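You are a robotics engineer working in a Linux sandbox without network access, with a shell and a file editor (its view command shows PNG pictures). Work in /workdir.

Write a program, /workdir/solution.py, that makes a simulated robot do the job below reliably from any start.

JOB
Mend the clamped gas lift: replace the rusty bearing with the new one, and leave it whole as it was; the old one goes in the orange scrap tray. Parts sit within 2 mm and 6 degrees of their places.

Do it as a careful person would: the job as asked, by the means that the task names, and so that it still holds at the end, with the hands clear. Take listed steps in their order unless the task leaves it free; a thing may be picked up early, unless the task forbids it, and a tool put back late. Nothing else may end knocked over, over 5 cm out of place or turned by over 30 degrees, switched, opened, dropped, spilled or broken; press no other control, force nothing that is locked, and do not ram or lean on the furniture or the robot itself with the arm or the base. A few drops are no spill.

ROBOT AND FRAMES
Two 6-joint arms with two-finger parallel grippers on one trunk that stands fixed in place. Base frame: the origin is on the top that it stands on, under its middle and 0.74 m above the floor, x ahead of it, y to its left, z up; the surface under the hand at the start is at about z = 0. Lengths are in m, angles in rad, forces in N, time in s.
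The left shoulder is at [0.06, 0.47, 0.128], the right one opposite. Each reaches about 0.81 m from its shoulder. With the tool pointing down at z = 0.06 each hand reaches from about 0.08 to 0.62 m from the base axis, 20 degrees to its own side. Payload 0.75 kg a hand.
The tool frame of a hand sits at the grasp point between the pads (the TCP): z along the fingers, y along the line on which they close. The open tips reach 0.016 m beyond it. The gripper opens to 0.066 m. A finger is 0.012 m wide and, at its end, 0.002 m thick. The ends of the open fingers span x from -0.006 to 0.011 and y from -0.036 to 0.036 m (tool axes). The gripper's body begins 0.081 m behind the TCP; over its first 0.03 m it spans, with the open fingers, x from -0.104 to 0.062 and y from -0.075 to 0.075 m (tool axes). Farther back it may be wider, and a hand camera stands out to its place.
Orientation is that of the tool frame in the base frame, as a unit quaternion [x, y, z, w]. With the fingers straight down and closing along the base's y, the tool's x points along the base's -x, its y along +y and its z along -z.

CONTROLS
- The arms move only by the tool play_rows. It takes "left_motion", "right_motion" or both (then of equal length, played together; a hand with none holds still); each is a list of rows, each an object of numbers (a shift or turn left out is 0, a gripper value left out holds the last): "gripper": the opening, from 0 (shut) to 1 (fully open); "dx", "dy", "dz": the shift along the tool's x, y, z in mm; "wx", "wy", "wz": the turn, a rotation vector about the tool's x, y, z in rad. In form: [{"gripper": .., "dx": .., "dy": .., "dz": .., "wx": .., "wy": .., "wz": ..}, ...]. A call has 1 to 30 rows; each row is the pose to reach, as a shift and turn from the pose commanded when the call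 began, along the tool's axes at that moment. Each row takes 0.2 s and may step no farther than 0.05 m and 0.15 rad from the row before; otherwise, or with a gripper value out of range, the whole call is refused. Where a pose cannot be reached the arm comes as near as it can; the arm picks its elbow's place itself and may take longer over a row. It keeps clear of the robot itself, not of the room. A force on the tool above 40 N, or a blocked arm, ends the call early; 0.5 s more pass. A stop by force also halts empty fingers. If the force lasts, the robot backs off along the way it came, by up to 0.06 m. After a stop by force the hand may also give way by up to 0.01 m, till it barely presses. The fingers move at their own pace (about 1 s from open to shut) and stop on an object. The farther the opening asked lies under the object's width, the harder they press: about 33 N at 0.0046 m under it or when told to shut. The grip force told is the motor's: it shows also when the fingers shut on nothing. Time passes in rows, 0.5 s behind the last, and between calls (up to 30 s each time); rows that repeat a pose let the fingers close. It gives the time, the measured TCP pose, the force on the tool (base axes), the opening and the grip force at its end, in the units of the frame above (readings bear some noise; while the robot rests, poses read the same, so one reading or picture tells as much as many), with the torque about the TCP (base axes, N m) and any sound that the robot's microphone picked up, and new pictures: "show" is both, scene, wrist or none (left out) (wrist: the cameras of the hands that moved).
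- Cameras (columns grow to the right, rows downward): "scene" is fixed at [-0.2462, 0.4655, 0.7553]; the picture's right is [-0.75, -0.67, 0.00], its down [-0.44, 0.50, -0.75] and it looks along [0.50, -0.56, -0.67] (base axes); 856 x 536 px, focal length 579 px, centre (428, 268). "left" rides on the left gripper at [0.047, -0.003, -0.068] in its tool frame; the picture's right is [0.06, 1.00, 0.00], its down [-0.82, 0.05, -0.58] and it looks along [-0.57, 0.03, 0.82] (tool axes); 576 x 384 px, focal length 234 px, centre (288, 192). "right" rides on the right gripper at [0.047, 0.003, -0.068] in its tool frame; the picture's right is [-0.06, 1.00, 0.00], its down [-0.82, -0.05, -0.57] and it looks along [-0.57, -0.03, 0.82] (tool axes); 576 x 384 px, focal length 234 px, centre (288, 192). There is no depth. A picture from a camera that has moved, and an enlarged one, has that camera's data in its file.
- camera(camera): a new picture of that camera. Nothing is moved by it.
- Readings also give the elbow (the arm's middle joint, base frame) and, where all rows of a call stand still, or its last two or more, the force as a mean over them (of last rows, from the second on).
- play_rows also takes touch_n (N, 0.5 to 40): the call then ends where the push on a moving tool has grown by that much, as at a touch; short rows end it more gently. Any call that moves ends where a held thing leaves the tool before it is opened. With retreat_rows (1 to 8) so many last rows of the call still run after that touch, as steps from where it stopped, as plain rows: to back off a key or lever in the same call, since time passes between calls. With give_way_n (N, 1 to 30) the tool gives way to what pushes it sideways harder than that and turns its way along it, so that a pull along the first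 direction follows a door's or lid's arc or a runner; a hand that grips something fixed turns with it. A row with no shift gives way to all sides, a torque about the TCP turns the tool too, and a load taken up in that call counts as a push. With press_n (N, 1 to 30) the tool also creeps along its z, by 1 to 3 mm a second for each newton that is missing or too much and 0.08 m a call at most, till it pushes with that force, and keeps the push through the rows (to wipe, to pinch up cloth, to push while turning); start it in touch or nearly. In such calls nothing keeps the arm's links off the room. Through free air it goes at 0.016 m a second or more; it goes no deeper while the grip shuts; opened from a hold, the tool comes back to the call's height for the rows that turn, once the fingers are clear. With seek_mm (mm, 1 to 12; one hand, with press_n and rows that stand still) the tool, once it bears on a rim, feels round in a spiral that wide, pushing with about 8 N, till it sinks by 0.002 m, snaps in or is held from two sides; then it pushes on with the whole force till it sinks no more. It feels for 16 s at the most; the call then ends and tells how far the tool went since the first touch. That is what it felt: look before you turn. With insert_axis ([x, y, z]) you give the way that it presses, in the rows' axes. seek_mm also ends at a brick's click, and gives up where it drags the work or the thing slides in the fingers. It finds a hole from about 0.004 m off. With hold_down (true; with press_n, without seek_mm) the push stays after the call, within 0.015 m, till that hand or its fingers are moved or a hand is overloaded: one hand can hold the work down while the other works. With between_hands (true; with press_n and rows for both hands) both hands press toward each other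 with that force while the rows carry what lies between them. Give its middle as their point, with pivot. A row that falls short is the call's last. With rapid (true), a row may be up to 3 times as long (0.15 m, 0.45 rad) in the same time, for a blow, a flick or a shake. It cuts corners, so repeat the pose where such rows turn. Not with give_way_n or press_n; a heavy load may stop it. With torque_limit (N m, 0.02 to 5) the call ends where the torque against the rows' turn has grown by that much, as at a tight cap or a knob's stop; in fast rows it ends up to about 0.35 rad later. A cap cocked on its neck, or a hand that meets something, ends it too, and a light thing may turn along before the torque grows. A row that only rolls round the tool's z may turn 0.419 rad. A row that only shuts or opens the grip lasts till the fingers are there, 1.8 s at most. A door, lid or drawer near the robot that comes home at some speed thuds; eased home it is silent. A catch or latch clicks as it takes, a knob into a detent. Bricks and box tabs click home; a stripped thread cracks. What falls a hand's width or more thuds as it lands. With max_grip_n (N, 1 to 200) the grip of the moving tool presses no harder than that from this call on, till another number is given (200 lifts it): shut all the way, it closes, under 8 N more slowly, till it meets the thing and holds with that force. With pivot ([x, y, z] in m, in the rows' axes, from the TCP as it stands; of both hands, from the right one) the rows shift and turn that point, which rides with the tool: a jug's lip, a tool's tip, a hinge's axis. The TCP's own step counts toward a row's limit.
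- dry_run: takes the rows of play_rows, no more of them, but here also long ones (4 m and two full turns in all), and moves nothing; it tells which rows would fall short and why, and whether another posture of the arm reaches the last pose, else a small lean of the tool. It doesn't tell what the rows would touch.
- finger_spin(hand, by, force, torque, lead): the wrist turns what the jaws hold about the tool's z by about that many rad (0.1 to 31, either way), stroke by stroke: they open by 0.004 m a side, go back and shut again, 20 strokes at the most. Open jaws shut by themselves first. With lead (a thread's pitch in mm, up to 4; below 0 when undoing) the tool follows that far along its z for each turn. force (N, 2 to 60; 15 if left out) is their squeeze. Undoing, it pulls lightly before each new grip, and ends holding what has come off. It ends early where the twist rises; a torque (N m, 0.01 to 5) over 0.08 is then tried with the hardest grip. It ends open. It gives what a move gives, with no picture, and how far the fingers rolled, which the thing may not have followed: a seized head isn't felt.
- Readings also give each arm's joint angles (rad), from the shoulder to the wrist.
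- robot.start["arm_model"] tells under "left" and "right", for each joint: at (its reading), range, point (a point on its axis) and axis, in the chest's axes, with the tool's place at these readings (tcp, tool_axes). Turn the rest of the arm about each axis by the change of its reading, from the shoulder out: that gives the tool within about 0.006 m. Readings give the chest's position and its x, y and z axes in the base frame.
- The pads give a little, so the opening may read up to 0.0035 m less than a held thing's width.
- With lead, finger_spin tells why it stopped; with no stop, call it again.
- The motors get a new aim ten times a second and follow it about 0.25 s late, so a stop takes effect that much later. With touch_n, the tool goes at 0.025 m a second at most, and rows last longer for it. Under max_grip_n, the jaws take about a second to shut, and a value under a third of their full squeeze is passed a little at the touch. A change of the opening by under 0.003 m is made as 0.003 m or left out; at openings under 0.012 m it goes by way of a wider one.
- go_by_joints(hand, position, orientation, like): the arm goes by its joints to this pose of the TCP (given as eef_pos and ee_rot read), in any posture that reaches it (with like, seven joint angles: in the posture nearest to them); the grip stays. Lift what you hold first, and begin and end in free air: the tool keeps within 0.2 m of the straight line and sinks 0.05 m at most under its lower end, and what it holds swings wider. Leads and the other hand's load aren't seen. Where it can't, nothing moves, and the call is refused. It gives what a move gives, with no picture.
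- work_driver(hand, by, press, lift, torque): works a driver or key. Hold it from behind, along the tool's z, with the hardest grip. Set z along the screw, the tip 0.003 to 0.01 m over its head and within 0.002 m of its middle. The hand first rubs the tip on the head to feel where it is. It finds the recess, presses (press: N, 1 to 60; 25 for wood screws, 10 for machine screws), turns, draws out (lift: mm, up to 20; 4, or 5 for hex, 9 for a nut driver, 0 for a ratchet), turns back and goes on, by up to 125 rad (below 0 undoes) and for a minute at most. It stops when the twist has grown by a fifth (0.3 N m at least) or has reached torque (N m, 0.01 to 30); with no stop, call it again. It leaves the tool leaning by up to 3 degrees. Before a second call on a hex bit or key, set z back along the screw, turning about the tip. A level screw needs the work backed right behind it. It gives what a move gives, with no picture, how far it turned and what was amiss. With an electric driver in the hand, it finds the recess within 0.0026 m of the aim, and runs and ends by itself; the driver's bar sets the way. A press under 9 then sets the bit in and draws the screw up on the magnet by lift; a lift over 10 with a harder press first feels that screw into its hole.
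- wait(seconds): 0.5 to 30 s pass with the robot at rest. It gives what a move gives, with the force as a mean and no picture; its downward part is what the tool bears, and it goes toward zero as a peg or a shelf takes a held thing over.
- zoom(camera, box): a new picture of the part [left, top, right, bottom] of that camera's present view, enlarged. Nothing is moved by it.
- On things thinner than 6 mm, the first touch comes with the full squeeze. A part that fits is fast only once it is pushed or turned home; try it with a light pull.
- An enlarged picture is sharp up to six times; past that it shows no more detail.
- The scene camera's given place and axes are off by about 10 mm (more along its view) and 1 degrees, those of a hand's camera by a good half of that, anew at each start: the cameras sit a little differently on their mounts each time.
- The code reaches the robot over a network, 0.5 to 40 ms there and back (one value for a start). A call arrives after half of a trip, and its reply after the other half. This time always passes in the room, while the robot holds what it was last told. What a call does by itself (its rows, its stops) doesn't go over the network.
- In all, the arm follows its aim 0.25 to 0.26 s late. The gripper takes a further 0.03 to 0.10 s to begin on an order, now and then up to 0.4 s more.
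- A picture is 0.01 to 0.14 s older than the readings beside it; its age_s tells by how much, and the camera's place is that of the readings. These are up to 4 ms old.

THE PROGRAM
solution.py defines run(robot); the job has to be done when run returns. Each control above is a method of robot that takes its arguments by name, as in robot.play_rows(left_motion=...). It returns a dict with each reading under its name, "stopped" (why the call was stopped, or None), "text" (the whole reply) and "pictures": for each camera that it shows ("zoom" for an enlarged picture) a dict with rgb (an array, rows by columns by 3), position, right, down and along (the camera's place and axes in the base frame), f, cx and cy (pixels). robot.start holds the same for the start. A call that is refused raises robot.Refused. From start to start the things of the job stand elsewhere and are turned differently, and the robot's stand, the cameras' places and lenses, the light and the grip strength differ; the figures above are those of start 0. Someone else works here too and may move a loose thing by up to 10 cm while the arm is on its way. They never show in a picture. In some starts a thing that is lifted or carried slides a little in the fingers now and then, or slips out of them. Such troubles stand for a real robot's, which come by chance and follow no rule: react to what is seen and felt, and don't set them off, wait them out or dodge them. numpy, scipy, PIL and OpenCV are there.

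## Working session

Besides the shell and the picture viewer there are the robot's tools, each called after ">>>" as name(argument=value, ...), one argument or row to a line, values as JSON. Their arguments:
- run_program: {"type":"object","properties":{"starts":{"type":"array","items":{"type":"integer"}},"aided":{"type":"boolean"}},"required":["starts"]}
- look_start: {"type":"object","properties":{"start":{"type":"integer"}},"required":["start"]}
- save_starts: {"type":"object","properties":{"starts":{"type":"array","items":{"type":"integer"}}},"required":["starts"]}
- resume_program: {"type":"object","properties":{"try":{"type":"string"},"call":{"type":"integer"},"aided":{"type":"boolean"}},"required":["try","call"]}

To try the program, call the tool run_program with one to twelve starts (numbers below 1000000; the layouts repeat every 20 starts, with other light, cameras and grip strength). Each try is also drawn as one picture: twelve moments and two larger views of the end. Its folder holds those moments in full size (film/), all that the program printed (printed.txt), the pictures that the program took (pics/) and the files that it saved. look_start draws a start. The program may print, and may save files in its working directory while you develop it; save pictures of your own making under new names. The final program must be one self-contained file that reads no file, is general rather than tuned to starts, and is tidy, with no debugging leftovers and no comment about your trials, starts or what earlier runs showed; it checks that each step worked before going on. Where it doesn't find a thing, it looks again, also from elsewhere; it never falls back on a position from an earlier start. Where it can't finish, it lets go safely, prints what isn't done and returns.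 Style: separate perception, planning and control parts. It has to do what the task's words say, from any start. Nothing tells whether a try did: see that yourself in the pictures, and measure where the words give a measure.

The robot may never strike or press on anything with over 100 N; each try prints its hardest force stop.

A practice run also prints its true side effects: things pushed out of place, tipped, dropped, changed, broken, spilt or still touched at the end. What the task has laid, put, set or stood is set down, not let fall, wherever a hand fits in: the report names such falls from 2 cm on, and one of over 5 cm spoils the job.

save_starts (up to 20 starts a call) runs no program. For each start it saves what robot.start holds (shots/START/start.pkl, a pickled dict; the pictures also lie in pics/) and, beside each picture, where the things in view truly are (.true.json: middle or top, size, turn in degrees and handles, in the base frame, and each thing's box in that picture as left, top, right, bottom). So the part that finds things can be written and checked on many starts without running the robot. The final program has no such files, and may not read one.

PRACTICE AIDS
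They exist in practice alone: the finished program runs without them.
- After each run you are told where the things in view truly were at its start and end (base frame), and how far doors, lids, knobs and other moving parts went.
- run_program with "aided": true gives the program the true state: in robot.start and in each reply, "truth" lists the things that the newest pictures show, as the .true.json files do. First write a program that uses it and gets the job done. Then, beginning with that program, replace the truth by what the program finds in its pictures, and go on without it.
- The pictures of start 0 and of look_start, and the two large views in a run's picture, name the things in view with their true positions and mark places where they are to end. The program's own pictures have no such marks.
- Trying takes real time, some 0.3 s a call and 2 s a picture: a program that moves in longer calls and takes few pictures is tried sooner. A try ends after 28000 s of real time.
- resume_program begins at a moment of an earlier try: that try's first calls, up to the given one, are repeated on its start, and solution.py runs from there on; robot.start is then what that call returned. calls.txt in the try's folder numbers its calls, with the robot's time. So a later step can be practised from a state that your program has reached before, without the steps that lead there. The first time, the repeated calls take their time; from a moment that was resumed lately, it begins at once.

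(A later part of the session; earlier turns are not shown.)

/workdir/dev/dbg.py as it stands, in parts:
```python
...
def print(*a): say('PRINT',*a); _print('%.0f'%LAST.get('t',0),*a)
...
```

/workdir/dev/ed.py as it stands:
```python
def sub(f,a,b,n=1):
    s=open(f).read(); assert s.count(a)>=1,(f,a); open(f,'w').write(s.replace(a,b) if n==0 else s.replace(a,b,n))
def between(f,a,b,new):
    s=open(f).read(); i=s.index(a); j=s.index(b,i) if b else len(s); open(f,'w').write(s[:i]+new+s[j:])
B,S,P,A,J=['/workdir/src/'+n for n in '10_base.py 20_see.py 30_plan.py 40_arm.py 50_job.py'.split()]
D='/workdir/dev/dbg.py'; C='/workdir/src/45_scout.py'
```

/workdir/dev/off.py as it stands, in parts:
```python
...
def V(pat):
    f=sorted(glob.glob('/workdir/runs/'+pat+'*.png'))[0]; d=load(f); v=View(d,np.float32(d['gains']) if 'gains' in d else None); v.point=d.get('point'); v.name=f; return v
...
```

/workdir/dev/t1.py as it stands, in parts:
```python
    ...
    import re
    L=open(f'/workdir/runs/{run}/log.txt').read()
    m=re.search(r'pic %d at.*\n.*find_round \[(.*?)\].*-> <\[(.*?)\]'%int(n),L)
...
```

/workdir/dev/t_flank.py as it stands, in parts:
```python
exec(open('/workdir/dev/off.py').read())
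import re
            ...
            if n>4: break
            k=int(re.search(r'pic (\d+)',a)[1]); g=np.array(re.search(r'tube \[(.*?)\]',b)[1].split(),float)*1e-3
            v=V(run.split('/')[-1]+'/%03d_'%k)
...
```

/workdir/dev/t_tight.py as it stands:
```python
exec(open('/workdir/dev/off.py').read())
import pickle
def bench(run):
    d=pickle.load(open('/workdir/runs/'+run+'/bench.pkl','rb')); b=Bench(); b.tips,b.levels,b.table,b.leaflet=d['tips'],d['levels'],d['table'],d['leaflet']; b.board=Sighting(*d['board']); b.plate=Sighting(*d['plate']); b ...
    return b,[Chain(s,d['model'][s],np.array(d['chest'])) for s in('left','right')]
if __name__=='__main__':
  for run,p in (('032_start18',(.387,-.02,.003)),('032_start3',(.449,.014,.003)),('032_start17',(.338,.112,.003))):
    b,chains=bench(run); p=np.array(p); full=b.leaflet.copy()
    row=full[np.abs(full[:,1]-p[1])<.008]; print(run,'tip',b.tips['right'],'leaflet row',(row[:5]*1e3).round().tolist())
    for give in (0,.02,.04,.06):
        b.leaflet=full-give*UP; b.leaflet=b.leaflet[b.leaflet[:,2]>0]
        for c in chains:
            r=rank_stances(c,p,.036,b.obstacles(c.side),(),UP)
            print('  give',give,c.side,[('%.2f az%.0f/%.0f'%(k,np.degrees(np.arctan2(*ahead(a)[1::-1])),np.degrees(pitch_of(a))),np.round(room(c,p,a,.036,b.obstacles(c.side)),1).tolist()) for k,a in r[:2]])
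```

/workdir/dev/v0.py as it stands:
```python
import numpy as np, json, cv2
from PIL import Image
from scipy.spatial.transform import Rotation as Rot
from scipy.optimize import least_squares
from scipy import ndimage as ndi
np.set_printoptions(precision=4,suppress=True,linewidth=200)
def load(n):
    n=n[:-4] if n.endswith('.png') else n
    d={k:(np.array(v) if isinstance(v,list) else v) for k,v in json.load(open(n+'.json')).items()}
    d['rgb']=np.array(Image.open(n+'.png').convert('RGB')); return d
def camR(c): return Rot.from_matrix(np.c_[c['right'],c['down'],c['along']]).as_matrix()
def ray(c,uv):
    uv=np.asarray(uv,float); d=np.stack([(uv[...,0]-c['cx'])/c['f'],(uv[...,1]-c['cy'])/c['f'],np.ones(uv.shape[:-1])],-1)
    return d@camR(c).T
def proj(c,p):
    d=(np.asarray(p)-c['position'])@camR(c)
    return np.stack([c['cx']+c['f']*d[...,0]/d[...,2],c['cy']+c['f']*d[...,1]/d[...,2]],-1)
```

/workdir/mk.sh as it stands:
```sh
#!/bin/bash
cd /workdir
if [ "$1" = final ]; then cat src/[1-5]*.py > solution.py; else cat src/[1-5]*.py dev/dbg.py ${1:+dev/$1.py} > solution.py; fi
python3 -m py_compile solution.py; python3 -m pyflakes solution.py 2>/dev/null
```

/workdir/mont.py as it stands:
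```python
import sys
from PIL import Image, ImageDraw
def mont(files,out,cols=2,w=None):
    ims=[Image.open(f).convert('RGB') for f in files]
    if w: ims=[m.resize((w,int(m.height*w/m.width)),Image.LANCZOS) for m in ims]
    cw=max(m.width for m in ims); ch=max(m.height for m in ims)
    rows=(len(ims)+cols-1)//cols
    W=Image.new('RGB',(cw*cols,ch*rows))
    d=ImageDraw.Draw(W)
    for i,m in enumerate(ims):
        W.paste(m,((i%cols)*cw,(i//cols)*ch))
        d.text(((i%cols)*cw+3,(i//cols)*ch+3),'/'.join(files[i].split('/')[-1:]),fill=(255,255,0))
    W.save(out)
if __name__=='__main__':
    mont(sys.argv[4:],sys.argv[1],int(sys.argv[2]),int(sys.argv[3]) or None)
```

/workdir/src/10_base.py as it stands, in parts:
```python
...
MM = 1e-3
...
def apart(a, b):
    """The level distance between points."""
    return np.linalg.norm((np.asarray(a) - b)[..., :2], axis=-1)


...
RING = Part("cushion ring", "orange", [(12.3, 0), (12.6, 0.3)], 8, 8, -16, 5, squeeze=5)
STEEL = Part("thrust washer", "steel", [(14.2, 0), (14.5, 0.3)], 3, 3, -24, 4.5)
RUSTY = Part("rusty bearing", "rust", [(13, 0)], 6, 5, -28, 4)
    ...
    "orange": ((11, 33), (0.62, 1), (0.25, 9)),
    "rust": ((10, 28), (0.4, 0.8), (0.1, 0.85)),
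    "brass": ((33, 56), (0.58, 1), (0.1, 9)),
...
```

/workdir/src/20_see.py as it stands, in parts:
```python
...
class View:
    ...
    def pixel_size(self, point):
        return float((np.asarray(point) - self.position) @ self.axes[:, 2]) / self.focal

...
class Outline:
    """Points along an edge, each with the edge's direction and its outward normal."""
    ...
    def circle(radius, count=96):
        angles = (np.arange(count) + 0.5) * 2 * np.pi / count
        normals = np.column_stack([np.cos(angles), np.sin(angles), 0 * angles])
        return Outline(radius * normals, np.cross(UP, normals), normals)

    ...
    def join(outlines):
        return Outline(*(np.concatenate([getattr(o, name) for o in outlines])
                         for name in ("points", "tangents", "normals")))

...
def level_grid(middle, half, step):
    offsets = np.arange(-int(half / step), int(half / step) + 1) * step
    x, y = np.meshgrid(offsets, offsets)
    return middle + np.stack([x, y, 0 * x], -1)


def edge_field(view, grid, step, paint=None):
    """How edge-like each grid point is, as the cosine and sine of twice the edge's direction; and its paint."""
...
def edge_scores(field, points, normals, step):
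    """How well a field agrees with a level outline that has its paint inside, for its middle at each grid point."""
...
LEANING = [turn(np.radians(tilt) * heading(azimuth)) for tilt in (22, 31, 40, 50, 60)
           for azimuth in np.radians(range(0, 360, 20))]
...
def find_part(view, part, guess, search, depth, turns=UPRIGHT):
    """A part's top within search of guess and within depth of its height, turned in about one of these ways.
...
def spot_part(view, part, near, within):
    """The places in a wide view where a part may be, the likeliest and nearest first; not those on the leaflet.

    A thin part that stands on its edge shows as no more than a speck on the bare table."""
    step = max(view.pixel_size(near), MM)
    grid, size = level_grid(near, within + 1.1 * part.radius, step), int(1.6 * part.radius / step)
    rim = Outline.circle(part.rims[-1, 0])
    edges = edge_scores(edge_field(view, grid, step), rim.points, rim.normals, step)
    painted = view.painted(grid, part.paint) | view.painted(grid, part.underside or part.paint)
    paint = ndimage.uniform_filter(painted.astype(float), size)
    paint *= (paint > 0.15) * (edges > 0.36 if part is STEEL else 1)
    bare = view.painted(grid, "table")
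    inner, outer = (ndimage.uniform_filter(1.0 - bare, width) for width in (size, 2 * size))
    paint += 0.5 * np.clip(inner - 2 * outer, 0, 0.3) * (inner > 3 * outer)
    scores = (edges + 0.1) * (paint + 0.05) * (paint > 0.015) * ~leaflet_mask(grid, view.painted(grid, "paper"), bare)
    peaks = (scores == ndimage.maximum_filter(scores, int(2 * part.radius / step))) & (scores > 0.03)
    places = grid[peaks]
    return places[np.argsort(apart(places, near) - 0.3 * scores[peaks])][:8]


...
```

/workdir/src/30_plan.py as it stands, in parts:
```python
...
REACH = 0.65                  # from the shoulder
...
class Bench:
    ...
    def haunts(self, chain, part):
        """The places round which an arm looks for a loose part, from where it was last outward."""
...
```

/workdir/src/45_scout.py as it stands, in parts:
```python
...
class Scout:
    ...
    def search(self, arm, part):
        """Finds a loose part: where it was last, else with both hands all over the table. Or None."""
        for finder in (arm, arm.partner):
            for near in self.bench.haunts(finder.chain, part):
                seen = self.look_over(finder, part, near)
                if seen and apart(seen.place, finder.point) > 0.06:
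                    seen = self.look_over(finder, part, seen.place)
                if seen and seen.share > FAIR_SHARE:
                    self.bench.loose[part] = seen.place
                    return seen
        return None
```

```bash
cd /workdir && cat dev/lg.sh dev/off.py; grep -n "PRINT\|SEARCH\|search\|PICK_UP" runs/051_start448/log.txt | tail -50 | cut -c1-170
```

```text
#!/bin/bash
# lg.sh run t0 t1
awk -v a=$2 -v b=$3 '$1+0>=a && $1+0<=b' /workdir/runs/$1/log.txt | grep -v "T leaflet\|T orange\|T rubber" | sed 's/  */ /g' | cut -c1-${4:-210}
import glob,time,sys
for f in sorted(glob.glob('/workdir/src/[1-3]*.py')): exec(open(f).read())
from v0 import load
from PIL import Image
np.set_printoptions(precision=2,suppress=True,linewidth=200)
def V(pat):
    f=sorted(glob.glob('/workdir/runs/'+pat+'*.png'))[0]; d=load(f); v=View(d,np.float32(d['gains']) if 'gains' in d else None); v.point=d.get('point'); v.name=f; return v
def list_rings(v,guess,r0,r1,search=3e-3):
    out=[]; step=.12e-3; grid=level_grid(guess,r1+search+1e-3,step); field=edge_field(v,grid,step); near=apart(grid,guess)<search
    for r in np.arange(r0,r1,step):
        o=Outline.circle(r,160); s=edge_scores(field,o.points,o.normals,step)*near; out.append((r,grid[np.unravel_index(s.argmax(),s.shape)],s.max()))
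    for k in range(1,len(out)-1):
        if out[k][2]>max(out[k-1][2],out[k+1][2],.45):
            r,seen,sc=out[k]; p,_,sh=fit_outline(v,Outline.circle(r),seen,np.eye(3),(.25e-3,.2e-3),(1e-3,1e-3,3e-3),1e-6); d=v.position[2]-p[2]
            print('   r/d %.5f r@z %.2f'%(r/d,1e3*r/d*(v.position[2]-guess[2])),(v.position+(p-v.position)*(v.position[2]-guess[2])/d)*1e3,'%.2f %.2f'%(sc,sh))
3589:3083.8 #2053    PICK_UP right cushion ring <[313.1 213.2  37.5] tilt 22.0 sh 0.76>
3598:3123.5 #2060  PRINT Trying to put on the cushion ring: it isn't where it should be
3603:3123.5 #2060    SEARCH right cushion ring
3900:3275.5 #2206    search  -> <[313.5 213.8  34.3] tilt 18.9 sh 0.77>
3901:3275.5 #2206    PICK_UP right cushion ring <[313.5 213.8  34.3] tilt 18.9 sh 0.77>
3906:3314.4 #2213  PRINT Trying to put on the cushion ring: it isn't where it should be
3911:3314.4 #2213    SEARCH right cushion ring
4331:3603.2 #2423    search  -> <[138.3 179.7   9.1] tilt 0.0 sh 1.00>
4332:3603.2 #2423    PICK_UP right cushion ring <[138.3 179.7   9.1] tilt 0.0 sh 1.00>
4367:3670.9 #2456    SEARCH right cushion ring
4376:3683.5 #2460    search  -> <[161.8 135.1  12. ] tilt 0.0 sh 1.00>
4377:3683.5 #2460    PICK_UP right cushion ring <[161.8 135.1  12. ] tilt 0.0 sh 1.00>
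4412:3733.3 #2491    SEARCH right cushion ring
4421:3736.2 #2494    search  -> <[ 382.  -478.4    8.6] tilt 0.0 sh 1.00>
4422:3736.2 #2494    PICK_UP right cushion ring <[ 382.  -478.4    8.6] tilt 0.0 sh 1.00>
4447:3775.7 #2521  PRINT Trying to put on the cushion ring: DROPPED
4456:3780.2 #2526    SEARCH right cushion ring
4529:3806.6 #2560    search  -> <[205.7 143.    6.3] tilt 22.4 sh 0.83>
4530:3806.6 #2560    PICK_UP right cushion ring <[205.7 143.    6.3] tilt 22.4 sh 0.83>
4535:3847.3 #2568  PRINT Trying to put on the cushion ring: it isn't where it should be
4540:3847.3 #2568    SEARCH right cushion ring
4689:3935.3 #2643    search  -> <[328.  224.9  -5. ] tilt 0.0 sh 0.76>
4690:3935.3 #2643    PICK_UP right cushion ring <[328.  224.9  -5. ] tilt 0.0 sh 0.76>
4695:3976.9 #2650  PRINT Trying to put on the cushion ring: it isn't where it should be
4700:3976.9 #2650    SEARCH right cushion ring
4813:4042.1 #2707    search  -> <[321.4 225.6   1.2] tilt 0.0 sh 0.79>
4814:4042.1 #2707    PICK_UP right cushion ring <[321.4 225.6   1.2] tilt 0.0 sh 0.79>
4826:4088.4 #2716  PRINT Trying to put on the cushion ring: stopped in row 6 (left hand): the force on the tool passed its limit at 40 N (the readings are from after the 
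4831:4088.4 #2716    SEARCH right cushion ring
4910:4128.2 #2755    search  -> <[222.2 121.7   2.2] tilt 23.8 sh 0.79>
4911:4128.2 #2755    PICK_UP right cushion ring <[222.2 121.7   2.2] tilt 23.8 sh 0.79>
4916:4164.5 #2762  PRINT Trying to put on the cushion ring: it isn't where it should be
4921:4164.5 #2762    SEARCH right cushion ring
5034:4225.8 #2818    search  -> <[346.  203.1  -5.1] tilt 0.0 sh 0.76>
5035:4225.8 #2818    PICK_UP right cushion ring <[346.  203.1  -5.1] tilt 0.0 sh 0.76>
5040:4259.4 #2823  PRINT Trying to put on the cushion ring: it isn't where it should be
5045:4259.4 #2823    SEARCH right cushion ring
5158:4313.9 #2878    search  -> <[224.9 116.8  16.7] tilt 29.9 sh 0.78>
5159:4313.9 #2878    PICK_UP right cushion ring <[224.9 116.8  16.7] tilt 29.9 sh 0.78>
5179:4365.6 #2893  PRINT Trying to put on the cushion ring: the hand doesn't get to its place
5184:4365.6 #2893    SEARCH right cushion ring
5446:4513.8 #3021    search  -> <[225.4 112.1  -4.2] tilt 0.0 sh 0.77>
5447:4513.8 #3021    PICK_UP right cushion ring <[225.4 112.1  -4.2] tilt 0.0 sh 0.77>
5452:4552.1 #3028  PRINT Trying to put on the cushion ring: it isn't where it should be
5457:4552.1 #3028    SEARCH right cushion ring
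5570:4611.2 #3084    search  -> <[336.8 204.    8.1] tilt 20.5 sh 0.80>
5571:4611.2 #3084    PICK_UP right cushion ring <[336.8 204.    8.1] tilt 20.5 sh 0.80>
5576:4643.1 #3089  PRINT Trying to put on the cushion ring: it isn't where it should be
5586:4653.8 #3090  PRINT Stopped: 24 attempts have failed. Not done: put on the cushion ring, put on the outer tube, put on the brass washer, put on the retaining cap, wi
5587:4653.8 #3090  PRINT END cpu 2104
```

```bash
cd /workdir && cp -r src old/src_v9 && grep -n "search  -> <" runs/051_start448/log.txt | wc -l && awk '/pic [0-9]+ at/{p=$0} /find_part cushion.*-> </{print $1, p ~ /pic/ ? gensub(/.*pic ([0-9]+).*/,"\\1",1,p) : "", gensub(/.*-> /,"",1,$0)}' runs/051_start448/log.txt | awk '$1>3000' | wc -l; cat dev/t_high.py | head -30; ls runs/051_start448/*.png | wc -l; df -h /workdir | tail -1
```

```text
39
236
exec(open('/workdir/dev/t_tight.py').read().split("\nif __name__")[0])
for f in sorted(glob.glob('/workdir/runs/048_*/bench.pkl')):
    run=f.split('/')[3]; b,ch=bench(run); c=ch[1]; tip=b.tips['right']; s=next(b.berths(TUBE,[c],PITCH))
    hi=lambda p,a,c=c: max(z for z in np.arange(.25,.5,.005) if c.reaches(at_height(p,z),a))
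    up=next(b.berths(TUBE,[c],TUBE_PITCH)); both=next(b.berths(TUBE,ch,PITCH),None)
    print(run,'%.3f %.3f %.3f tuck %.3f'%(hi(tip,c.rod_stance(tip)),hi(s,c.stance(s)),hi(up,c.stance(up)),hi(*c.tucked(0))),both is not None and '%.3f %.3f'%(hi(both,c.stance(both)),hi(both,ch[0].stance(both),ch[0])))
2020
/dev/vda        252G   24G   58G  29% /
```

```bash
cd /workdir && dev/lg.sh 051_start448 3806 3880 170 | head -50
```

```text
3806.6 #2543 LOCATE right cushion ring [297.8 114.9 20.2] 0.250
3806.6 #2544 pic 1570 at [280.6 76.8 253.7]
3806.6 #2544 spot_part -> 
3806.6 #2545 pic 1571 at [280.9 76.6 254.6]
3806.6 #2545 find_part cushion ring [285.5 114.9 9.1] 0.005 0.025 -> <[284. 112.8 23.1] tilt 0.0 sh 0.66>
3806.6 #2546 pic 1572 at [281.1 76.6 254.8]
3806.6 #2546 find_part cushion ring [285.2 113.2 26.3] 0.009 0.015 -> None
3806.6 #2547 pic 1573 at [281.1 76.7 254.9]
3806.6 #2547 find_part cushion ring [207.5 143.7 9.1] 0.005 0.025 -> <[205.7 143. 6.3] tilt 22.4 sh 0.83>
3806.6 #2548 pic 1574 at [281.2 76.7 255.1]
3806.6 #2548 find_part cushion ring [211.1 140.5 26.3] 0.009 0.015 -> <[206.4 142.3 31.2] tilt 90.0 sh 0.68>
3806.6 #2549 pic 1575 at [281.3 76.8 255.1]
3806.6 #2549 find_part cushion ring [293.7 139.6 9.1] 0.005 0.025 -> None
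3806.6 #2550 pic 1576 at [281.5 76.8 255.3]
3806.6 #2550 find_part cushion ring [293. 136.6 26.3] 0.009 0.015 -> None
3806.6 #2551 pic 1577 at [281.5 76.8 255.3]
3806.6 #2551 find_part cushion ring [270.4 164.2 9.1] 0.005 0.025 -> <[268.5 174.7 -26.9] tilt 0.0 sh 0.59>
3806.6 #2552 pic 1578 at [281.6 76.8 255.4]
3806.6 #2552 find_part cushion ring [270.9 160. 26.3] 0.009 0.015 -> None
3806.6 #2553 pic 1579 at [281.6 76.9 255.4]
3806.6 #2553 find_part cushion ring [318.3 225.7 9.1] 0.005 0.025 -> <[318.9 222.3 18.5] tilt 21.0 sh 0.76>
3806.6 #2554 pic 1580 at [281.7 77. 255.5]
3806.6 #2554 find_part cushion ring [316.4 218.5 26.3] 0.009 0.015 -> None
3806.6 #2555 pic 1581 at [281.7 77. 255.5]
3806.6 #2555 find_part cushion ring [301.9 164.2 9.1] 0.005 0.025 -> None
3806.6 #2556 pic 1582 at [281.8 77. 255.5]
3806.6 #2556 find_part cushion ring [300.8 160. 26.3] 0.009 0.015 -> None
3806.6 #2557 pic 1583 at [281.8 77. 255.5]
3806.6 #2557 find_part cushion ring [232.2 162.8 9.1] 0.005 0.025 -> None
3806.6 #2558 pic 1584 at [281.8 77. 255.5]
3806.6 #2558 find_part cushion ring [234.5 158.7 26.3] 0.009 0.015 -> None
3806.6 #2559 pic 1585 at [281.8 77. 255.5]
3806.6 #2559 find_part cushion ring [243.1 246.2 9.1] 0.005 0.025 -> <[237.6 254.3 -6.9] tilt 24.3 sh 0.72>
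3806.6 #2560 pic 1586 at [281.9 77.1 255.4]
3806.6 #2560 find_part cushion ring [244.9 238. 26.3] 0.009 0.015 -> None
3806.6 #2560 locate -> <[205.7 143. 6.3] tilt 22.4 sh 0.83>
3806.6 #2560 look_over -> <[205.7 143. 6.3] tilt 22.4 sh 0.83>
3806.6 #2560 search -> <[205.7 143. 6.3] tilt 22.4 sh 0.83>
3806.6 #2560 PICK_UP right cushion ring <[205.7 143. 6.3] tilt 22.4 sh 0.83>
3806.6 #2561 best_stance right [205.7 143. 1.3] 0.034 [-373.9 71.8 924.7] -> 2.996 az57/40
3806.6 #2562 best_stance left [205.7 143. 1.3] 0.034 [-373.9 71.8 924.7] -> 0.246 az-11/30
3847.3 #2568 pic 1587 at [207.3 141.6 66.9]
3847.3 #2568 find_part cushion ring [205.7 143. 6.3] 0.030 0.020 -> None
3847.3 #2568 PRINT Trying to put on the cushion ring: it isn't where it should be
3847.3 #2568 RECOVER cushion ring
3847.3 #2568 MOUNT cushion ring
3847.3 #2568 seated cushion ring -> False
3847.3 #2568 FETCH right cushion ring
3847.3 #2568 SEARCH right cushion ring
3847.3 #2568 LOOK_OVER right cushion ring [205.7 143. 6.3]
```

```bash
cd /workdir && python3 mont.py m.png 3 500 runs/051_start448/{1570,1573,1579,1585,1587,1571}_*.png
```

```text
(no output)
```

View /workdir/m.png

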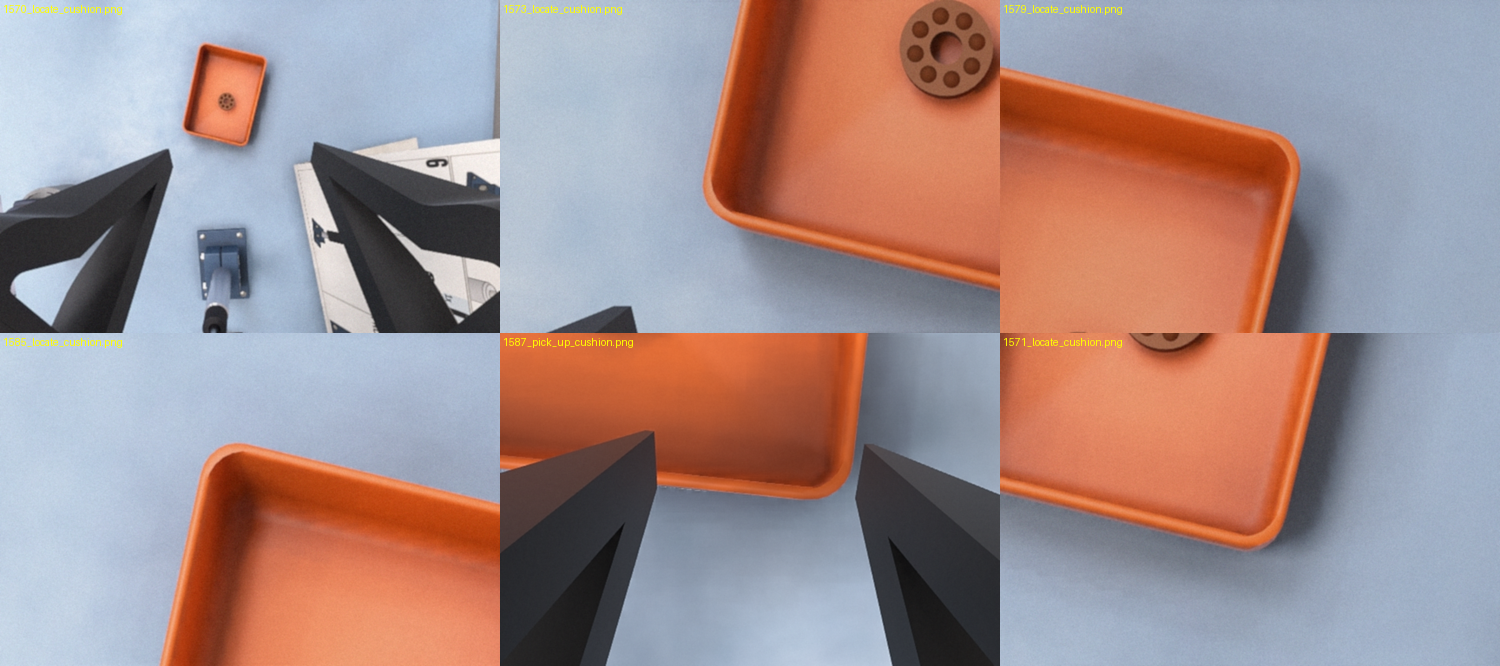

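```bash
cd /workdir/dev && cat > t_tray.py <<'E'
exec(open('/workdir/dev/off.py').read())
import re
def feats(view,part,near,within):
    step=max(view.pixel_size(near),MM); grid,size=level_grid(near,within+1.1*part.radius,step),int(1.6*part.radius/step)
    rim=Outline.circle(part.rims[-1,0]); edges=edge_scores(edge_field(view,grid,step),rim.points,rim.normals,step)
    painted=view.painted(grid,part.paint).astype(float); wide=ndimage.uniform_filter(painted,3*size)
    out=[]
    for p in spot_part(view,part,near,within):
        i=np.unravel_index(apart(grid,p).argmin(),edges.shape); out.append((p,edges[i],wide[i]))
    return out
rows=[]
for run in sys.argv[1:]:
    L=open(f'/workdir/runs/{run}/log.txt').read().split('\n'); true=None; n=0
    for k,l in enumerate(L):
        m=re.search(r'T .*cushion.* \[(.*)\] tilt (\S+)',l) or re.search(r'T rubber.* \[(.*)\] tilt (\S+)',l)
        if m: true=np.array(eval(m[1])); tilt=float(m[2])
        m=re.search(r'LOCATE \w+ cushion ring \[(.*)\] (\S+)',l)
        if m:
            near=np.array(m[1].split(),float)*MM; near[2]=.009
            pic=next(re.search(r'pic (\d+)',x)[1] for x in L[k:k+40] if ' pic ' in x); n+=1
            if n%3: continue
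            v=V(f'{run}/{int(pic):03d}_')
            for p,e,w in feats(v,RING,near,float(m[2])): rows.append((apart(p,true)<.03,e,w))
r=np.array(rows,float)
for name,s in (('true',r[r[:,0]>0]),('false',r[r[:,0]==0])):
    print(name,len(s))
    for lo,hi in ((0,.1),(.1,.2),(.2,.3),(.3,.4),(.4,1.1)):
        t=s[(s[:,2]>=lo)&(s[:,2]<hi)]
        if len(t): print('  wide',lo,len(t),np.percentile(t[:,1],[0,10,50,90,100]))
E
grep -m3 "T .*ring\|T rubber" ../runs/051_start448/log.txt; python3 t_tray.py 051_start448 051_start444 051_start449
```

```text
   2.7 #1        T new bearing [0.228, -0.312, 0.01] tilt 0
 174.5 #126            T cushion ring [0.25, -0.1, 0.187] tilt 1
 188.8 #134           T cushion ring [0.25, -0.1, 0.187] tilt 0
true 16
  wide 0 11 [0.32 0.4  0.86 0.91 0.93]
  wide 0.1 4 [0.91 0.91 0.92 0.93 0.93]
  wide 0.2 1 [0.9 0.9 0.9 0.9 0.9]
false 493
  wide 0 7 [0.44 0.45 0.47 0.51 0.54]
  wide 0.1 35 [0.   0.   0.09 0.38 0.79]
  wide 0.2 35 [0.   0.15 0.27 0.32 0.89]
  wide 0.3 42 [-0.02  0.    0.26  0.34  0.63]
  wide 0.4 374 [0.   0.12 0.23 0.4  0.9 ]
```

```bash
cd /workdir/dev && cat > t_tray2.py <<'E'
exec(open('/workdir/dev/t_tray.py').read().split('rows=[]')[0])
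out=[]
for f in sorted(glob.glob('/workdir/runs/04[0-9]_*/log.txt')+glob.glob('/workdir/runs/050_*/log.txt')):
    run=f.split('/')[3]; L=open(f).read().split('\n')
    for k,l in enumerate(L):
        m=re.search(r'LOCATE \w+ rusty bearing \[(.*)\] 0.040',l)
        if m:
            near=np.array(m[1].split(),float)*MM; near[2]+=.002
            pic=next(re.search(r'pic (\d+)',x)[1] for x in L[k:k+40] if ' pic ' in x)
            try: v=V(f'{run}/{int(pic):03d}_')
            except IndexError: continue
            ft=feats(v,RUSTY,near,.04); out.append((round(float(max(e for p,e,w in ft)),2),len(ft),run))
print(len(out),sorted(out)[:8])
E
python3 t_tray2.py
```

```text
29 [(0.59, 7, '049_start433'), (0.59, 8, '048_start405'), (0.59, 8, '048_start408'), (0.6, 6, '049_start434'), (0.6, 8, '048_start404'), (0.6, 8, '048_start407'), (0.61, 8, '048_start409'), (0.61, 8, '048_start410')]
```

```bash
cd /workdir/dev && cat > t_tray3.py <<'E'
exec(open('/workdir/dev/t_tray.py').read().split('rows=[]')[0])
L=open('/workdir/runs/051_start448/log.txt').read().split('\n'); n=0; res=[]
for k,l in enumerate(L):
    m=re.search(r'find_part cushion ring \[(.*)\] 0.005 0.025 -> <.* sh (0.7[4-9]|0.8[0-6])',l)
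    if m and float(l.split()[0])>3000:
        pic=next(re.search(r'pic (\d+)',x)[1] for x in L[k::-1] if ' pic ' in x); v=V(f'051_start448/{int(pic):03d}_')
        g=np.array(m[1].split(),float)*MM; s=find_part(v,RUSTY,g,5*MM,25*MM,LEANING); res.append(s and round(s.share,2)); n+=1
        if n>14: break
print(res)
for pic in (1570,): print([(round(float(e),2),round(float(w),2)) for p,e,w in feats(V(f'051_start448/{pic}_'),RING,np.array([.298,.115,.009]),.25)])
E
python3 t_tray3.py
```

```text
[None, None, None, None, None, None, None, None, None, None, None, None, None, None, None]
[(0.29, 0.15), (0.36, 0.35), (0.09, 0.19), (0.28, 0.27), (0.45, 0.05), (0.08, 0.15), (0.09, 0.46), (0.34, 0.4)]
```

```bash
cd /workdir/dev && sed -i 's/painted=view.painted(grid,part.paint).astype(float)/PAINTS["tray"]=((0,33),(.35,1),(.15,9)); painted=view.painted(grid,"tray").astype(float)/' t_tray.py && python3 t_tray.py 051_start448 051_start444 051_start449
```

```text
true 16
  wide 0 4 [0.32 0.35 0.42 0.62 0.69]
  wide 0.1 10 [0.86 0.86 0.91 0.93 0.93]
  wide 0.2 1 [0.92 0.92 0.92 0.92 0.92]
  wide 0.3 1 [0.9 0.9 0.9 0.9 0.9]
false 493
  wide 0.2 3 [0.   0.   0.   0.22 0.27]
  wide 0.3 5 [0.   0.   0.25 0.29 0.31]
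  wide 0.4 485 [-0.02  0.11  0.24  0.41  0.9 ]
```

```bash
cd /workdir && python3 - <<'E'
import sys; sys.path.insert(0,'/workdir/dev')
from ed import *
sub(B,'''    "rust": ((10, 28)''','''    "tray": ((0, 33), (0.35, 1), (0.15, 9)),
    "rust": ((10, 28)''')
sub(S,'''    A thin part that stands on its edge shows as no more than a speck on the bare table."""''','''    The thrust washer is painted much like the table and the cushion ring like the tray, so there they need a rim.
    A thin part that stands on its edge shows as no more than a speck on the bare table."""''')
sub(S,'''    paint *= (paint > 0.15) * (edges > 0.36 if part is STEEL else 1)
''','''    on_tray = ndimage.uniform_filter(view.painted(grid, "tray").astype(float), 3 * size) > 0.25
    paint *= (paint > 0.15) * (edges > 0.36 if part is STEEL else (edges > 0.55) | ~on_tray if part is RING else 1)
''')
sub(C,'''        for finder in (arm, arm.partner):
            for near in self.bench.haunts(finder.chain, part):
''','''        last = self.bench.loose.get(part, arm.chain.shoulder)
        for finder in (arm, arm.partner) if apart(last, arm.chain.shoulder) < REACH else (arm.partner, arm):
            for near in self.bench.haunts(finder.chain, part):
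''')
E
dev/lg.sh 051_start460 0 9999 200 | grep -n "PRINT\|best_stance\|sink\|grip \|T \(thrust\|brass\|cushion\|new\|rusty\|retaining\)" | tail -42 | cut -c1-220
```

```text
451: 424.2 #329 best_stance left [297.3 52.7 -10.1] 0.033 [ -0. 0. 1000.] -> 8.051 az-115/30
460: 439.0 #340 PRINT Trying to take off the brass washer: the hand doesn't get to its place
475: 442.4 #344 best_stance right [297.7 52.8 -9.8] 0.033 [ -0. 0. 1000.] -> 9.914 az116/40
476: 442.4 #345 best_stance left [297.7 52.8 -9.8] 0.033 [ -0. 0. 1000.] -> 8.063 az-105/30
484: 460.4 #356 sink False [[-1.1 -0.9 0.2 F-1] [-1.6 -0.2 -0.9 F-2] [-2.7 0.4 -0.1 F-1] [-2.8 -0.2 -2.7 F0] [-3.7 2.0 -3.0 F1] [-4.7 0.0 -4.7 F3]] off [ 4.7 -0. 16. ] at [306.2 52.8 5.2] F [4.6, 2.3, 2.7
486: 469.4 #364 PRINT Trying to take off the brass washer: the hand doesn't get to its place
501: 473.2 #368 best_stance right [297.5 53. -9.2] 0.033 [ -0. 0. 1000.] -> 10.209 az116/40
502: 473.2 #369 best_stance left [297.5 53. -9.2] 0.033 [ -0. 0. 1000.] -> 8.012 az-115/30
510: 501.7 #384 sink False [[-3.4 0.6 -3.5 F6] [-3.9 0.8 -5.4 F2]] off [ 3.9 -0.8 27.5] at [308. 65.1 26.7] F [4.0, -0.5, 2.4]
511: 501.7 #384 PRINT Trying to take off the brass washer: something is in the way
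526: 515.0 #390 best_stance right [297.4 53. -9.6] 0.033 [ -0. 0. 1000.] -> 10.382 az116/40
527: 515.0 #391 best_stance left [297.4 53. -9.6] 0.033 [ -0. 0. 1000.] -> 8.360 az-100/30
537: 543.1 #406 sink False [[-4.3 1.1 -2.9 F4] [-5.1 0.8 -4.6 F3]] off [ 5.1 -0.8 30.4] at [309.2 67.6 28.3] F [7.1, -3.0, 3.4]
538: 543.1 #406 PRINT Trying to take off the brass washer: something is in the way
553: 555.6 #411 best_stance right [297.3 53.1 -9.4] 0.033 [ -0. 0. 1000.] -> 10.303 az116/40
554: 555.6 #412 best_stance left [297.3 53.1 -9.4] 0.033 [ -0. 0. 1000.] -> 8.447 az-115/30
562: 573.4 #423 sink False [[-1.2 0.2 1.1 F-2] [-1.8 -0.0 -1.4 F-1] [-2.4 0.5 -1.7 F-1] [-2.8 0.3 -3.1 F0] [-3.8 0.8 -3.1 F0] [-4.0 -0.1 -6.2 F4]] off [ 4. 0.1 16.1] at [305.5 53. 5.4] F [1.8, -0.9, 3.8]
564: 582.7 #431 PRINT Trying to take off the brass washer: the hand doesn't get to its place
580: 586.5 #435 best_stance right [297.5 52.7 -9.8] 0.033 [ -0. 0. 1000.] -> 10.371 az101/40
581: 586.5 #436 best_stance left [297.5 52.7 -9.8] 0.033 [ -0. 0. 1000.] -> 8.577 az-115/30
589: 601.5 #447 PRINT Trying to take off the brass washer: the hand doesn't get to its place
605: 604.8 #451 best_stance right [297.6 53.1 -9.4] 0.033 [ -0. 0. 1000.] -> 10.748 az116/40
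606: 604.8 #452 best_stance left [297.6 53.1 -9.4] 0.033 [ -0. 0. 1000.] -> 8.484 az-115/30
614: 633.1 #467 sink False [[-3.1 0.7 -3.6 F0] [-3.7 1.0 -5.6 F3]] off [ 3.7 -1. 28. ] at [307.9 65.2 27.2] F [6.5, -1.9, 3.1]
615: 633.1 #467 PRINT Trying to take off the brass washer: something is in the way
630: 646.4 #473 best_stance right [298.5 53.1 0.3] 0.033 [446.5 4.1 894.8] -> 9.658 az115/40
631: 646.4 #474 best_stance left [298.5 53.1 0.3] 0.033 [446.5 4.1 894.8] -> 8.046 az-85/40
639: 665.7 #485 sink False [[-1.0 0.0 0.5 F-0] [-1.7 -0.9 -0.8 F-1] [-2.2 -0.2 -2.5 F1] [-3.1 -0.2 -2.3 F0] [-4.0 2.0 -1.6 F0] [-4.3 1.6 -5.1 F3]] off [ 4.3 -1.6 15.8] at [305.8 51.4 5.3] F [-2.3, -6.0, 3
641: 674.9 #493 PRINT Trying to take off the brass washer: the hand doesn't get to its place
656: 678.6 #497 best_stance right [297.4 53.1 -9.9] 0.033 [ -0. 0. 1000.] -> 10.958 az101/40
657: 678.6 #498 best_stance left [297.4 53.1 -9.9] 0.033 [ -0. 0. 1000.] -> 8.959 az-100/30
663: 693.3 #509 PRINT Trying to take off the brass washer: the hand doesn't get to its place
679: 696.7 #513 best_stance right [297.7 53. -9.5] 0.033 [ -0. 0. 1000.] -> 11.296 az116/40
680: 696.7 #514 best_stance left [297.7 53. -9.5] 0.033 [ -0. 0. 1000.] -> 8.772 az-100/30
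690: 726.6 #530 sink False [[-4.4 0.6 -2.0 F2] [-5.9 0.4 -4.1 F5] [-6.6 0.0 -5.2 F3]] off [ 6.6 -0. 26.5] at [310.8 68.5 24.6] F [7.2, -3.7, 3.3]
691: 726.6 #530 PRINT Trying to take off the brass washer: something is in the way
706: 739.1 #535 best_stance right [297.4 52.9 -9. ] 0.033 [ -0. 0. 1000.] -> 11.139 az116/40
707: 739.1 #536 best_stance left [297.4 52.9 -9. ] 0.033 [ -0. 0. 1000.] -> 9.013 az-115/30
715: 767.2 #551 sink False [[-3.0 0.7 -3.4 F5] [-3.4 1.3 -5.9 F4]] off [ 3.4 -1.3 29.3] at [307.6 64.5 28.2] F [3.1, 0.3, 4.1]
716: 767.2 #551 PRINT Trying to take off the brass washer: something is in the way
726: 774.5 #553 PRINT Stopped: 24 attempts have failed. Not done: take off the brass washer, take off the outer tube, take off the cushion ring, take off the thrust washer, put the rusty bearing into the 
727: 774.5 #553 PRINT END cpu 47
```

```bash
cd /workdir && dev/lg.sh 051_start460 95 170 190 | grep -v "settle\|pic " | head -40; ls runs/051_start460/*pick_up* | head -4; ls runs/051_start460/*locate* | head -3; ls runs/051_start460/film | head -20
```

```text
 95.1 #78 T retaining cap [0.412, -0.463, 0.01] tilt 1
 96.7 #79 T retaining cap [0.412, -0.463, 0.008] tilt 1
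 98.4 #80 T retaining cap [0.414, -0.463, 0.008] tilt 1
 98.4 #80 sink False [[-0.8 -0.1 0.6 F-2] [-0.8 0.7 0.2 F-2] [-0.6 -0.9 0.6 F1] [0.6 -0.1 1.1 F1] [-0.3 0.3 -0.0 F-0] [-0.3 0.4 -1.3 F4] [-3.4 0.3 -4.8 F8]] off [ 3.4 -0.3 33.3] at [ 413.4 -
 99.5 #81 T retaining cap [0.414, -0.463, 0.008] tilt 0
 102.5 #84 find_part retaining cap [ 413.4 -460.3 11. ] 0.010 0.010 -> <[ 412.8 -460.3 14. ] tilt 0.0 sh 1.00>
 102.5 #84 set_down -> <[ 412.8 -460.3 14. ] tilt 0.0 sh 1.00>
 102.5 #84 lay_aside -> <[ 412.8 -460.3 14. ] tilt 0.0 sh 1.00>
 102.5 #84 REMOVE brass washer
 102.5 #84 FETCH right brass washer
 102.5 #84 TAKE_OFF right brass washer
 110.4 #86 HOVER right brass washer [253.2 40.7 191.3] az89/30 0.006
 111.7 #88 find_part brass washer [253.2 40.7 191.3] 0.008 0.006 -> <[253.7 40.4 191.9] tilt 0.0 sh 1.00>
 111.7 #88 hover -> <[253.7 40.4 191.9] tilt 0.0 sh 1.00>
 111.7 #88 seated brass washer -> True
 119.1 #93 T outer tube [0.25, 0.05, 0.133] tilt 1
 119.1 #93 T brass washer [0.25, 0.05, 0.196] tilt 1
 122.6 #95 sink False [[0.5 -1.2 1.3 F1] [-0.5 -0.3 -0.3 F-0] [0.9 1.8 2.7 F-0] [0.5 1.0 0.2 F-1] [0.6 0.9 0.2 F-4] [0.1 -0.3 -3.1 F0] [-0.1 -1.8 -6.3 F2]] off [ 0.1 1.8 10.6] at [253.8 41.2
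 127.9 #99 T brass washer [0.25, 0.05, 0.196] tilt 3
 127.9 #99 grip 21.5 32.9 at [254.5 38.8 186.4]
 127.9 #99 seated brass washer -> True
 130.5 #100 !! play_rows {'stopped': 'stopped in row 9 (right hand): the held thing left the tool; the commanded pose is now the measured one', 'heard': 'thud'}
 130.5 #100 T brass washer [0.297, 0.062, 0.007] tilt 25
 131.3 #101 PRINT Trying to take off the brass washer: it has slipped out of the fingers
 131.3 #101 RECOVER brass washer
 134.1 #103 LOOK_ON_ROD right brass washer
 137.0 #106 T cushion ring [0.25, 0.05, 0.187] tilt 1
 137.0 #106 find_part brass washer [253.2 40.7 197.8] 0.008 0.009 -> None
 137.0 #106 REMOVE brass washer
 137.0 #106 FETCH right brass washer
 137.0 #106 SEARCH right brass washer
 137.0 #106 LOOK_OVER right brass washer [253.5 38.5 -1. ]
 138.6 #107 LOCATE right brass washer [253.5 38.5 -1. ] 0.250
 138.6 #108 spot_part -> [[298.6, 52.2, -1.0]]
 138.6 #109 find_part brass washer [298.6 52.2 -1. ] 0.005 0.025 -> <[298.5 51.6 3.2] tilt 25.5 sh 0.72>
 138.6 #110 find_part brass washer [296.3 51.7 19. ] 0.006 0.015 -> None
 138.6 #110 locate -> <[298.5 51.6 3.2] tilt 25.5 sh 0.72>
 143.1 #111 LOCATE right brass washer [253.5 38.5 -1. ] 0.250
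 143.1 #112 spot_part -> [[298.6, 52.1, -1.0]]
 143.1 #113 find_part brass washer [298.6 52.1 -1. ] 0.005 0.025 -> <[299. 52.1 0.2] tilt 27.1 sh 0.82>
runs/051_start460/043_pick_up_brass.json
runs/051_start460/043_pick_up_brass.png
runs/051_start460/046_pick_up_brass.json
runs/051_start460/046_pick_up_brass.png
runs/051_start460/037_locate_brass.json
runs/051_start460/037_locate_brass.png
runs/051_start460/038_locate_brass.json
00_0s.png
01_29s.png
02_64s.png
03_91s.png
04_131s.png
05_182s.png
06_254s.png
07_352s.png
08_491s.png
09_579s.png
10_682s.png
11_774s.png
```

```bash
cd /workdir && python3 mont.py m.png 2 700 runs/051_start460/{037,043,046}_*.png runs/051_start460/film/07_352s.png; dev/lg.sh 051_start460 143 215 230 | grep -v "pic " | head -30
```

```text
 143.1 #111 LOCATE right brass washer [253.5 38.5 -1. ] 0.250
 143.1 #112 spot_part -> [[298.6, 52.1, -1.0]]
 143.1 #113 find_part brass washer [298.6 52.1 -1. ] 0.005 0.025 -> <[299. 52.1 0.2] tilt 27.1 sh 0.82>
 143.1 #114 find_part brass washer [296.3 51.7 19. ] 0.006 0.015 -> None
 143.1 #114 locate -> <[299. 52.1 0.2] tilt 27.1 sh 0.82>
 143.1 #114 look_over -> <[299. 52.1 0.2] tilt 27.1 sh 0.82>
 143.1 #114 search -> <[299. 52.1 0.2] tilt 27.1 sh 0.82>
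 143.1 #114 PICK_UP right brass washer <[299. 52.1 0.2] tilt 27.1 sh 0.82>
 143.1 #115 best_stance right [299. 52.1 -3.8] 0.033 [453.9 29.5 890.6] -> 5.837 az105/40
 143.1 #116 best_stance left [299. 52.1 -3.8] 0.033 [453.9 29.5 890.6] -> 6.936 az-105/30
 150.7 #118 T cushion ring [0.25, 0.05, 0.187] tilt 0
 150.7 #118 T outer tube [0.249, 0.05, 0.133] tilt 0
 150.7 #119 find_part brass washer [299. 52.1 0.2] 0.030 0.020 -> <[300.1 54.1 3.7] tilt 0.0 sh 0.94>
 150.7 #119 HOVER right brass washer [300.1 54.1 3.7] az105/40 0.008
 152.1 #120 T outer tube [0.249, 0.05, 0.133] tilt 1
 156.7 #124 T outer tube [0.249, 0.051, 0.133] tilt 1
 158.9 #126 T outer tube [0.249, 0.051, 0.134] tilt 0
 160.1 #127 settle 8 [[-4.3 6.4 -41.0] [-5.3 2.6 0.7 F0] [-5.5 2.3 0.5 F-1] [-4.9 2.9 1.5 F-3] [-5.0 3.3 1.8 F-3] [-6.8 2.6 1.9 F-2] [-6.4 2.8 1.9 F-3] [-7.3 2.4 0.3 F-2] [-7.6 1.8 -0.0 F-4]] bias [-12. 10.3 3.5]
 160.1 #127 PRINT Trying to take off the brass washer: the hand doesn't get to its place
 160.1 #127 RECOVER brass washer
 160.1 #127 REMOVE brass washer
 160.1 #127 FETCH right brass washer
 160.1 #127 SEARCH right brass washer
 160.1 #127 LOOK_OVER right brass washer [299. 52.1 0.2]
 163.2 #128 T outer tube [0.25, 0.05, 0.133] tilt 1
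 163.2 #128 LOCATE right brass washer [299. 52.1 0.2] 0.250
 163.2 #129 spot_part -> az151/21
 163.2 #130 find_part brass washer [297.7 52.1 -1. ] 0.005 0.025 -> <[297.6 52.9 -5.3] tilt 0.0 sh 0.94>
 163.2 #130 locate -> <[297.6 52.9 -5.3] tilt 0.0 sh 0.94>
 163.2 #130 look_over -> <[297.6 52.9 -5.3] tilt 0.0 sh 0.94>
```

View /workdir/m.png

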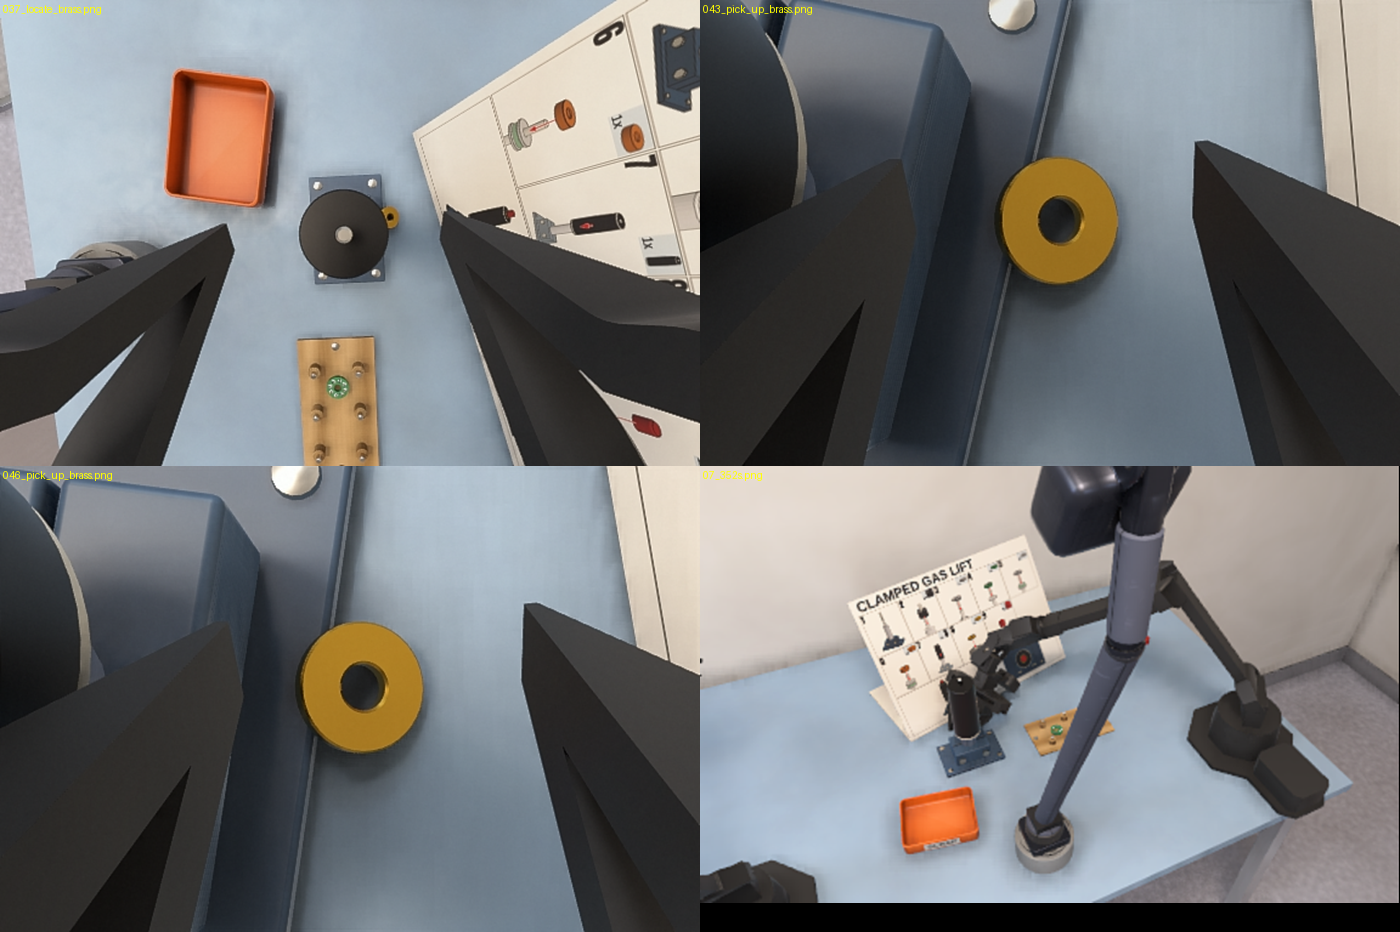

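```bash
cd /workdir && cat dev/slips.py | head -40; python3 dev/slips.py 031 032 033 034 035 036 037 038 040 041 042 043 044 045 046 047 048 050 2>&1 | tail -40 | cut -c1-160
```

```text
import re,glob,sys,numpy as np
rows=[]; jobs=0
for pat in sys.argv[1:]:
  for f in sorted(glob.glob(f'/workdir/runs/{pat}_*/log.txt')):
    L=open(f).read().split('\n'); jobs+=1
    rod=np.array(re.search(r'T outer tube \[(.*?)\]','\n'.join(L))[1].split(','),float)
    ev=[i for i,l in enumerate(L) if 'PRINT' in l]
    for n,i in enumerate(ev):
        if 'slipped' in L[i] or 'DROPPED' in L[i]:
            name=re.search(r'(retaining cap|brass washer|outer tube|cushion ring|thrust washer|rusty bearing|new bearing)',L[i])[1]
            j=next((k for k in range(i,len(L)) if re.search(r' grip |PRINT|seated .* True',L[k]) and k>i),len(L)); pos=None
            for l in L[max(0,i-6):j]:
                m=re.search(r'T '+name+r' \[(.*?)\] tilt (\d+)',l)
                if m:
                    p=np.array(m[1].split(','),float)
                    if not(name=='thrust washer' and abs(p[2]-.171)<.002): pos=(p-rod*[1,1,0],int(m[2])); 
            more=0
            for k in ev[n+1:]:
                if name in L[k] and L[k].split('Trying')[-1][:12]==L[i].split('Trying')[-1][:12] and 'slipped' not in L[k] and 'DROPPED' not in L[k]: more+=1
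                else: stop='Stopped' in L[k]; break
            t=float(L[i].split()[0]); k2=next((k for k in range(i,len(L)) if 'THREAD' in L[k] or ('LAY_ASIDE' in L[k])),len(L)-2)
            rows.append((f.split('/')[3].replace('start',''),name.split()[0],'D' if 'DROP' in L[i] else 's',pos,more,stop,t))
print(jobs,'jobs',len(rows),'slips')
on=sum(1 for r in rows if r[3] and np.hypot(*r[3][0][:2])<.012 and r[4]==0); print('on rod ok',on)
for r in rows:
    if r[3] and np.hypot(*r[3][0][:2])<.012 and r[4]==0: continue
    p=r[3] and '(%d,%d,%d)t%d'%(*np.round(r[3][0]*1e3),r[3][1])
    print(r[0],r[1][:3],r[2],'%d'%r[6],p,'+%d'%r[4] if r[4] else '','FAIL' if r[5] else '',end='; ')
Traceback (most recent call last):
  File "/workdir/dev/slips.py", line 10, in <module>
    name=re.search(r'(retaining cap|brass washer|outer tube|cushion ring|thrust washer|rusty bearing|new bearing)',L[i])[1]
         ~~~~~~~~~~~~~~~~~~~~~~~~~~~~~~~~~~~~~~~~~~~~~~~~~~~~~~~~~~~~~~~~~~~~~~~~~~~~~~~~~~~~~~~~~~~~~~~~~~~~~~~~~~~~~~~^^^
TypeError: 'NoneType' object is not subscriptable
```

```bash
cd /workdir && for r in 031 032 033 034 035 036 037 038 040 041 042 043 044 045 046 047 048 050; do echo -n "[$r] "; python3 dev/slips.py $r 2>/dev/null | tr '\n' ' ' | python3 -c "
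import sys,re
t=sys.stdin.read(); print(t[:34], '|', '; '.join(x.strip()[-48:] for x in t.split(';') if 'FAIL' in x))"; done
```

```text
[031]  | 
[032] 4 jobs 6 slips on rod ok 0 032_17  | 032_17 new s 587 (40,118,4)t0 +1 FAIL; 032_18 rus s 335 (88,-23,4)t0 +7 FAIL; 032_3 thr s 698 (149,14,2)t180 +1 FAIL
[033] 1 jobs 0 slips on rod ok 0  | 
[034] 4 jobs 10 slips on rod ok 2 034_13 | 034_18 rus s 417 (52,6,12)t90 +6 FAIL
[035] 12 jobs 4 slips on rod ok 3 035_78 | d ok 3 035_78 bra s 141 (225,-233,11)t90 +2 FAIL
[036]  | 
[037] 3 jobs 0 slips on rod ok 0  | 
[038] 12 jobs 1 slips on rod ok 0 038_10 | 
[040] 0 jobs 0 slips on rod ok 0  | 
[041] 0 jobs 0 slips on rod ok 0  | 
[042] 0 jobs 0 slips on rod ok 0  | 
[043] 0 jobs 0 slips on rod ok 0  | 
[044] 0 jobs 0 slips on rod ok 0  | 
[045]  | 
[046] 0 jobs 0 slips on rod ok 0  | 
[047]  | 
[048] 12 jobs 13 slips on rod ok 4 048_2 | 
[050] 12 jobs 6 slips on rod ok 2 050_43 | rod ok 2 050_436 cus s 600 (5,-1,205)t61 +7 FAIL
```

```bash
cd /workdir && ./mk.sh && awk 'length>120' src/*.py | wc -l
```

```text
(no output)
```

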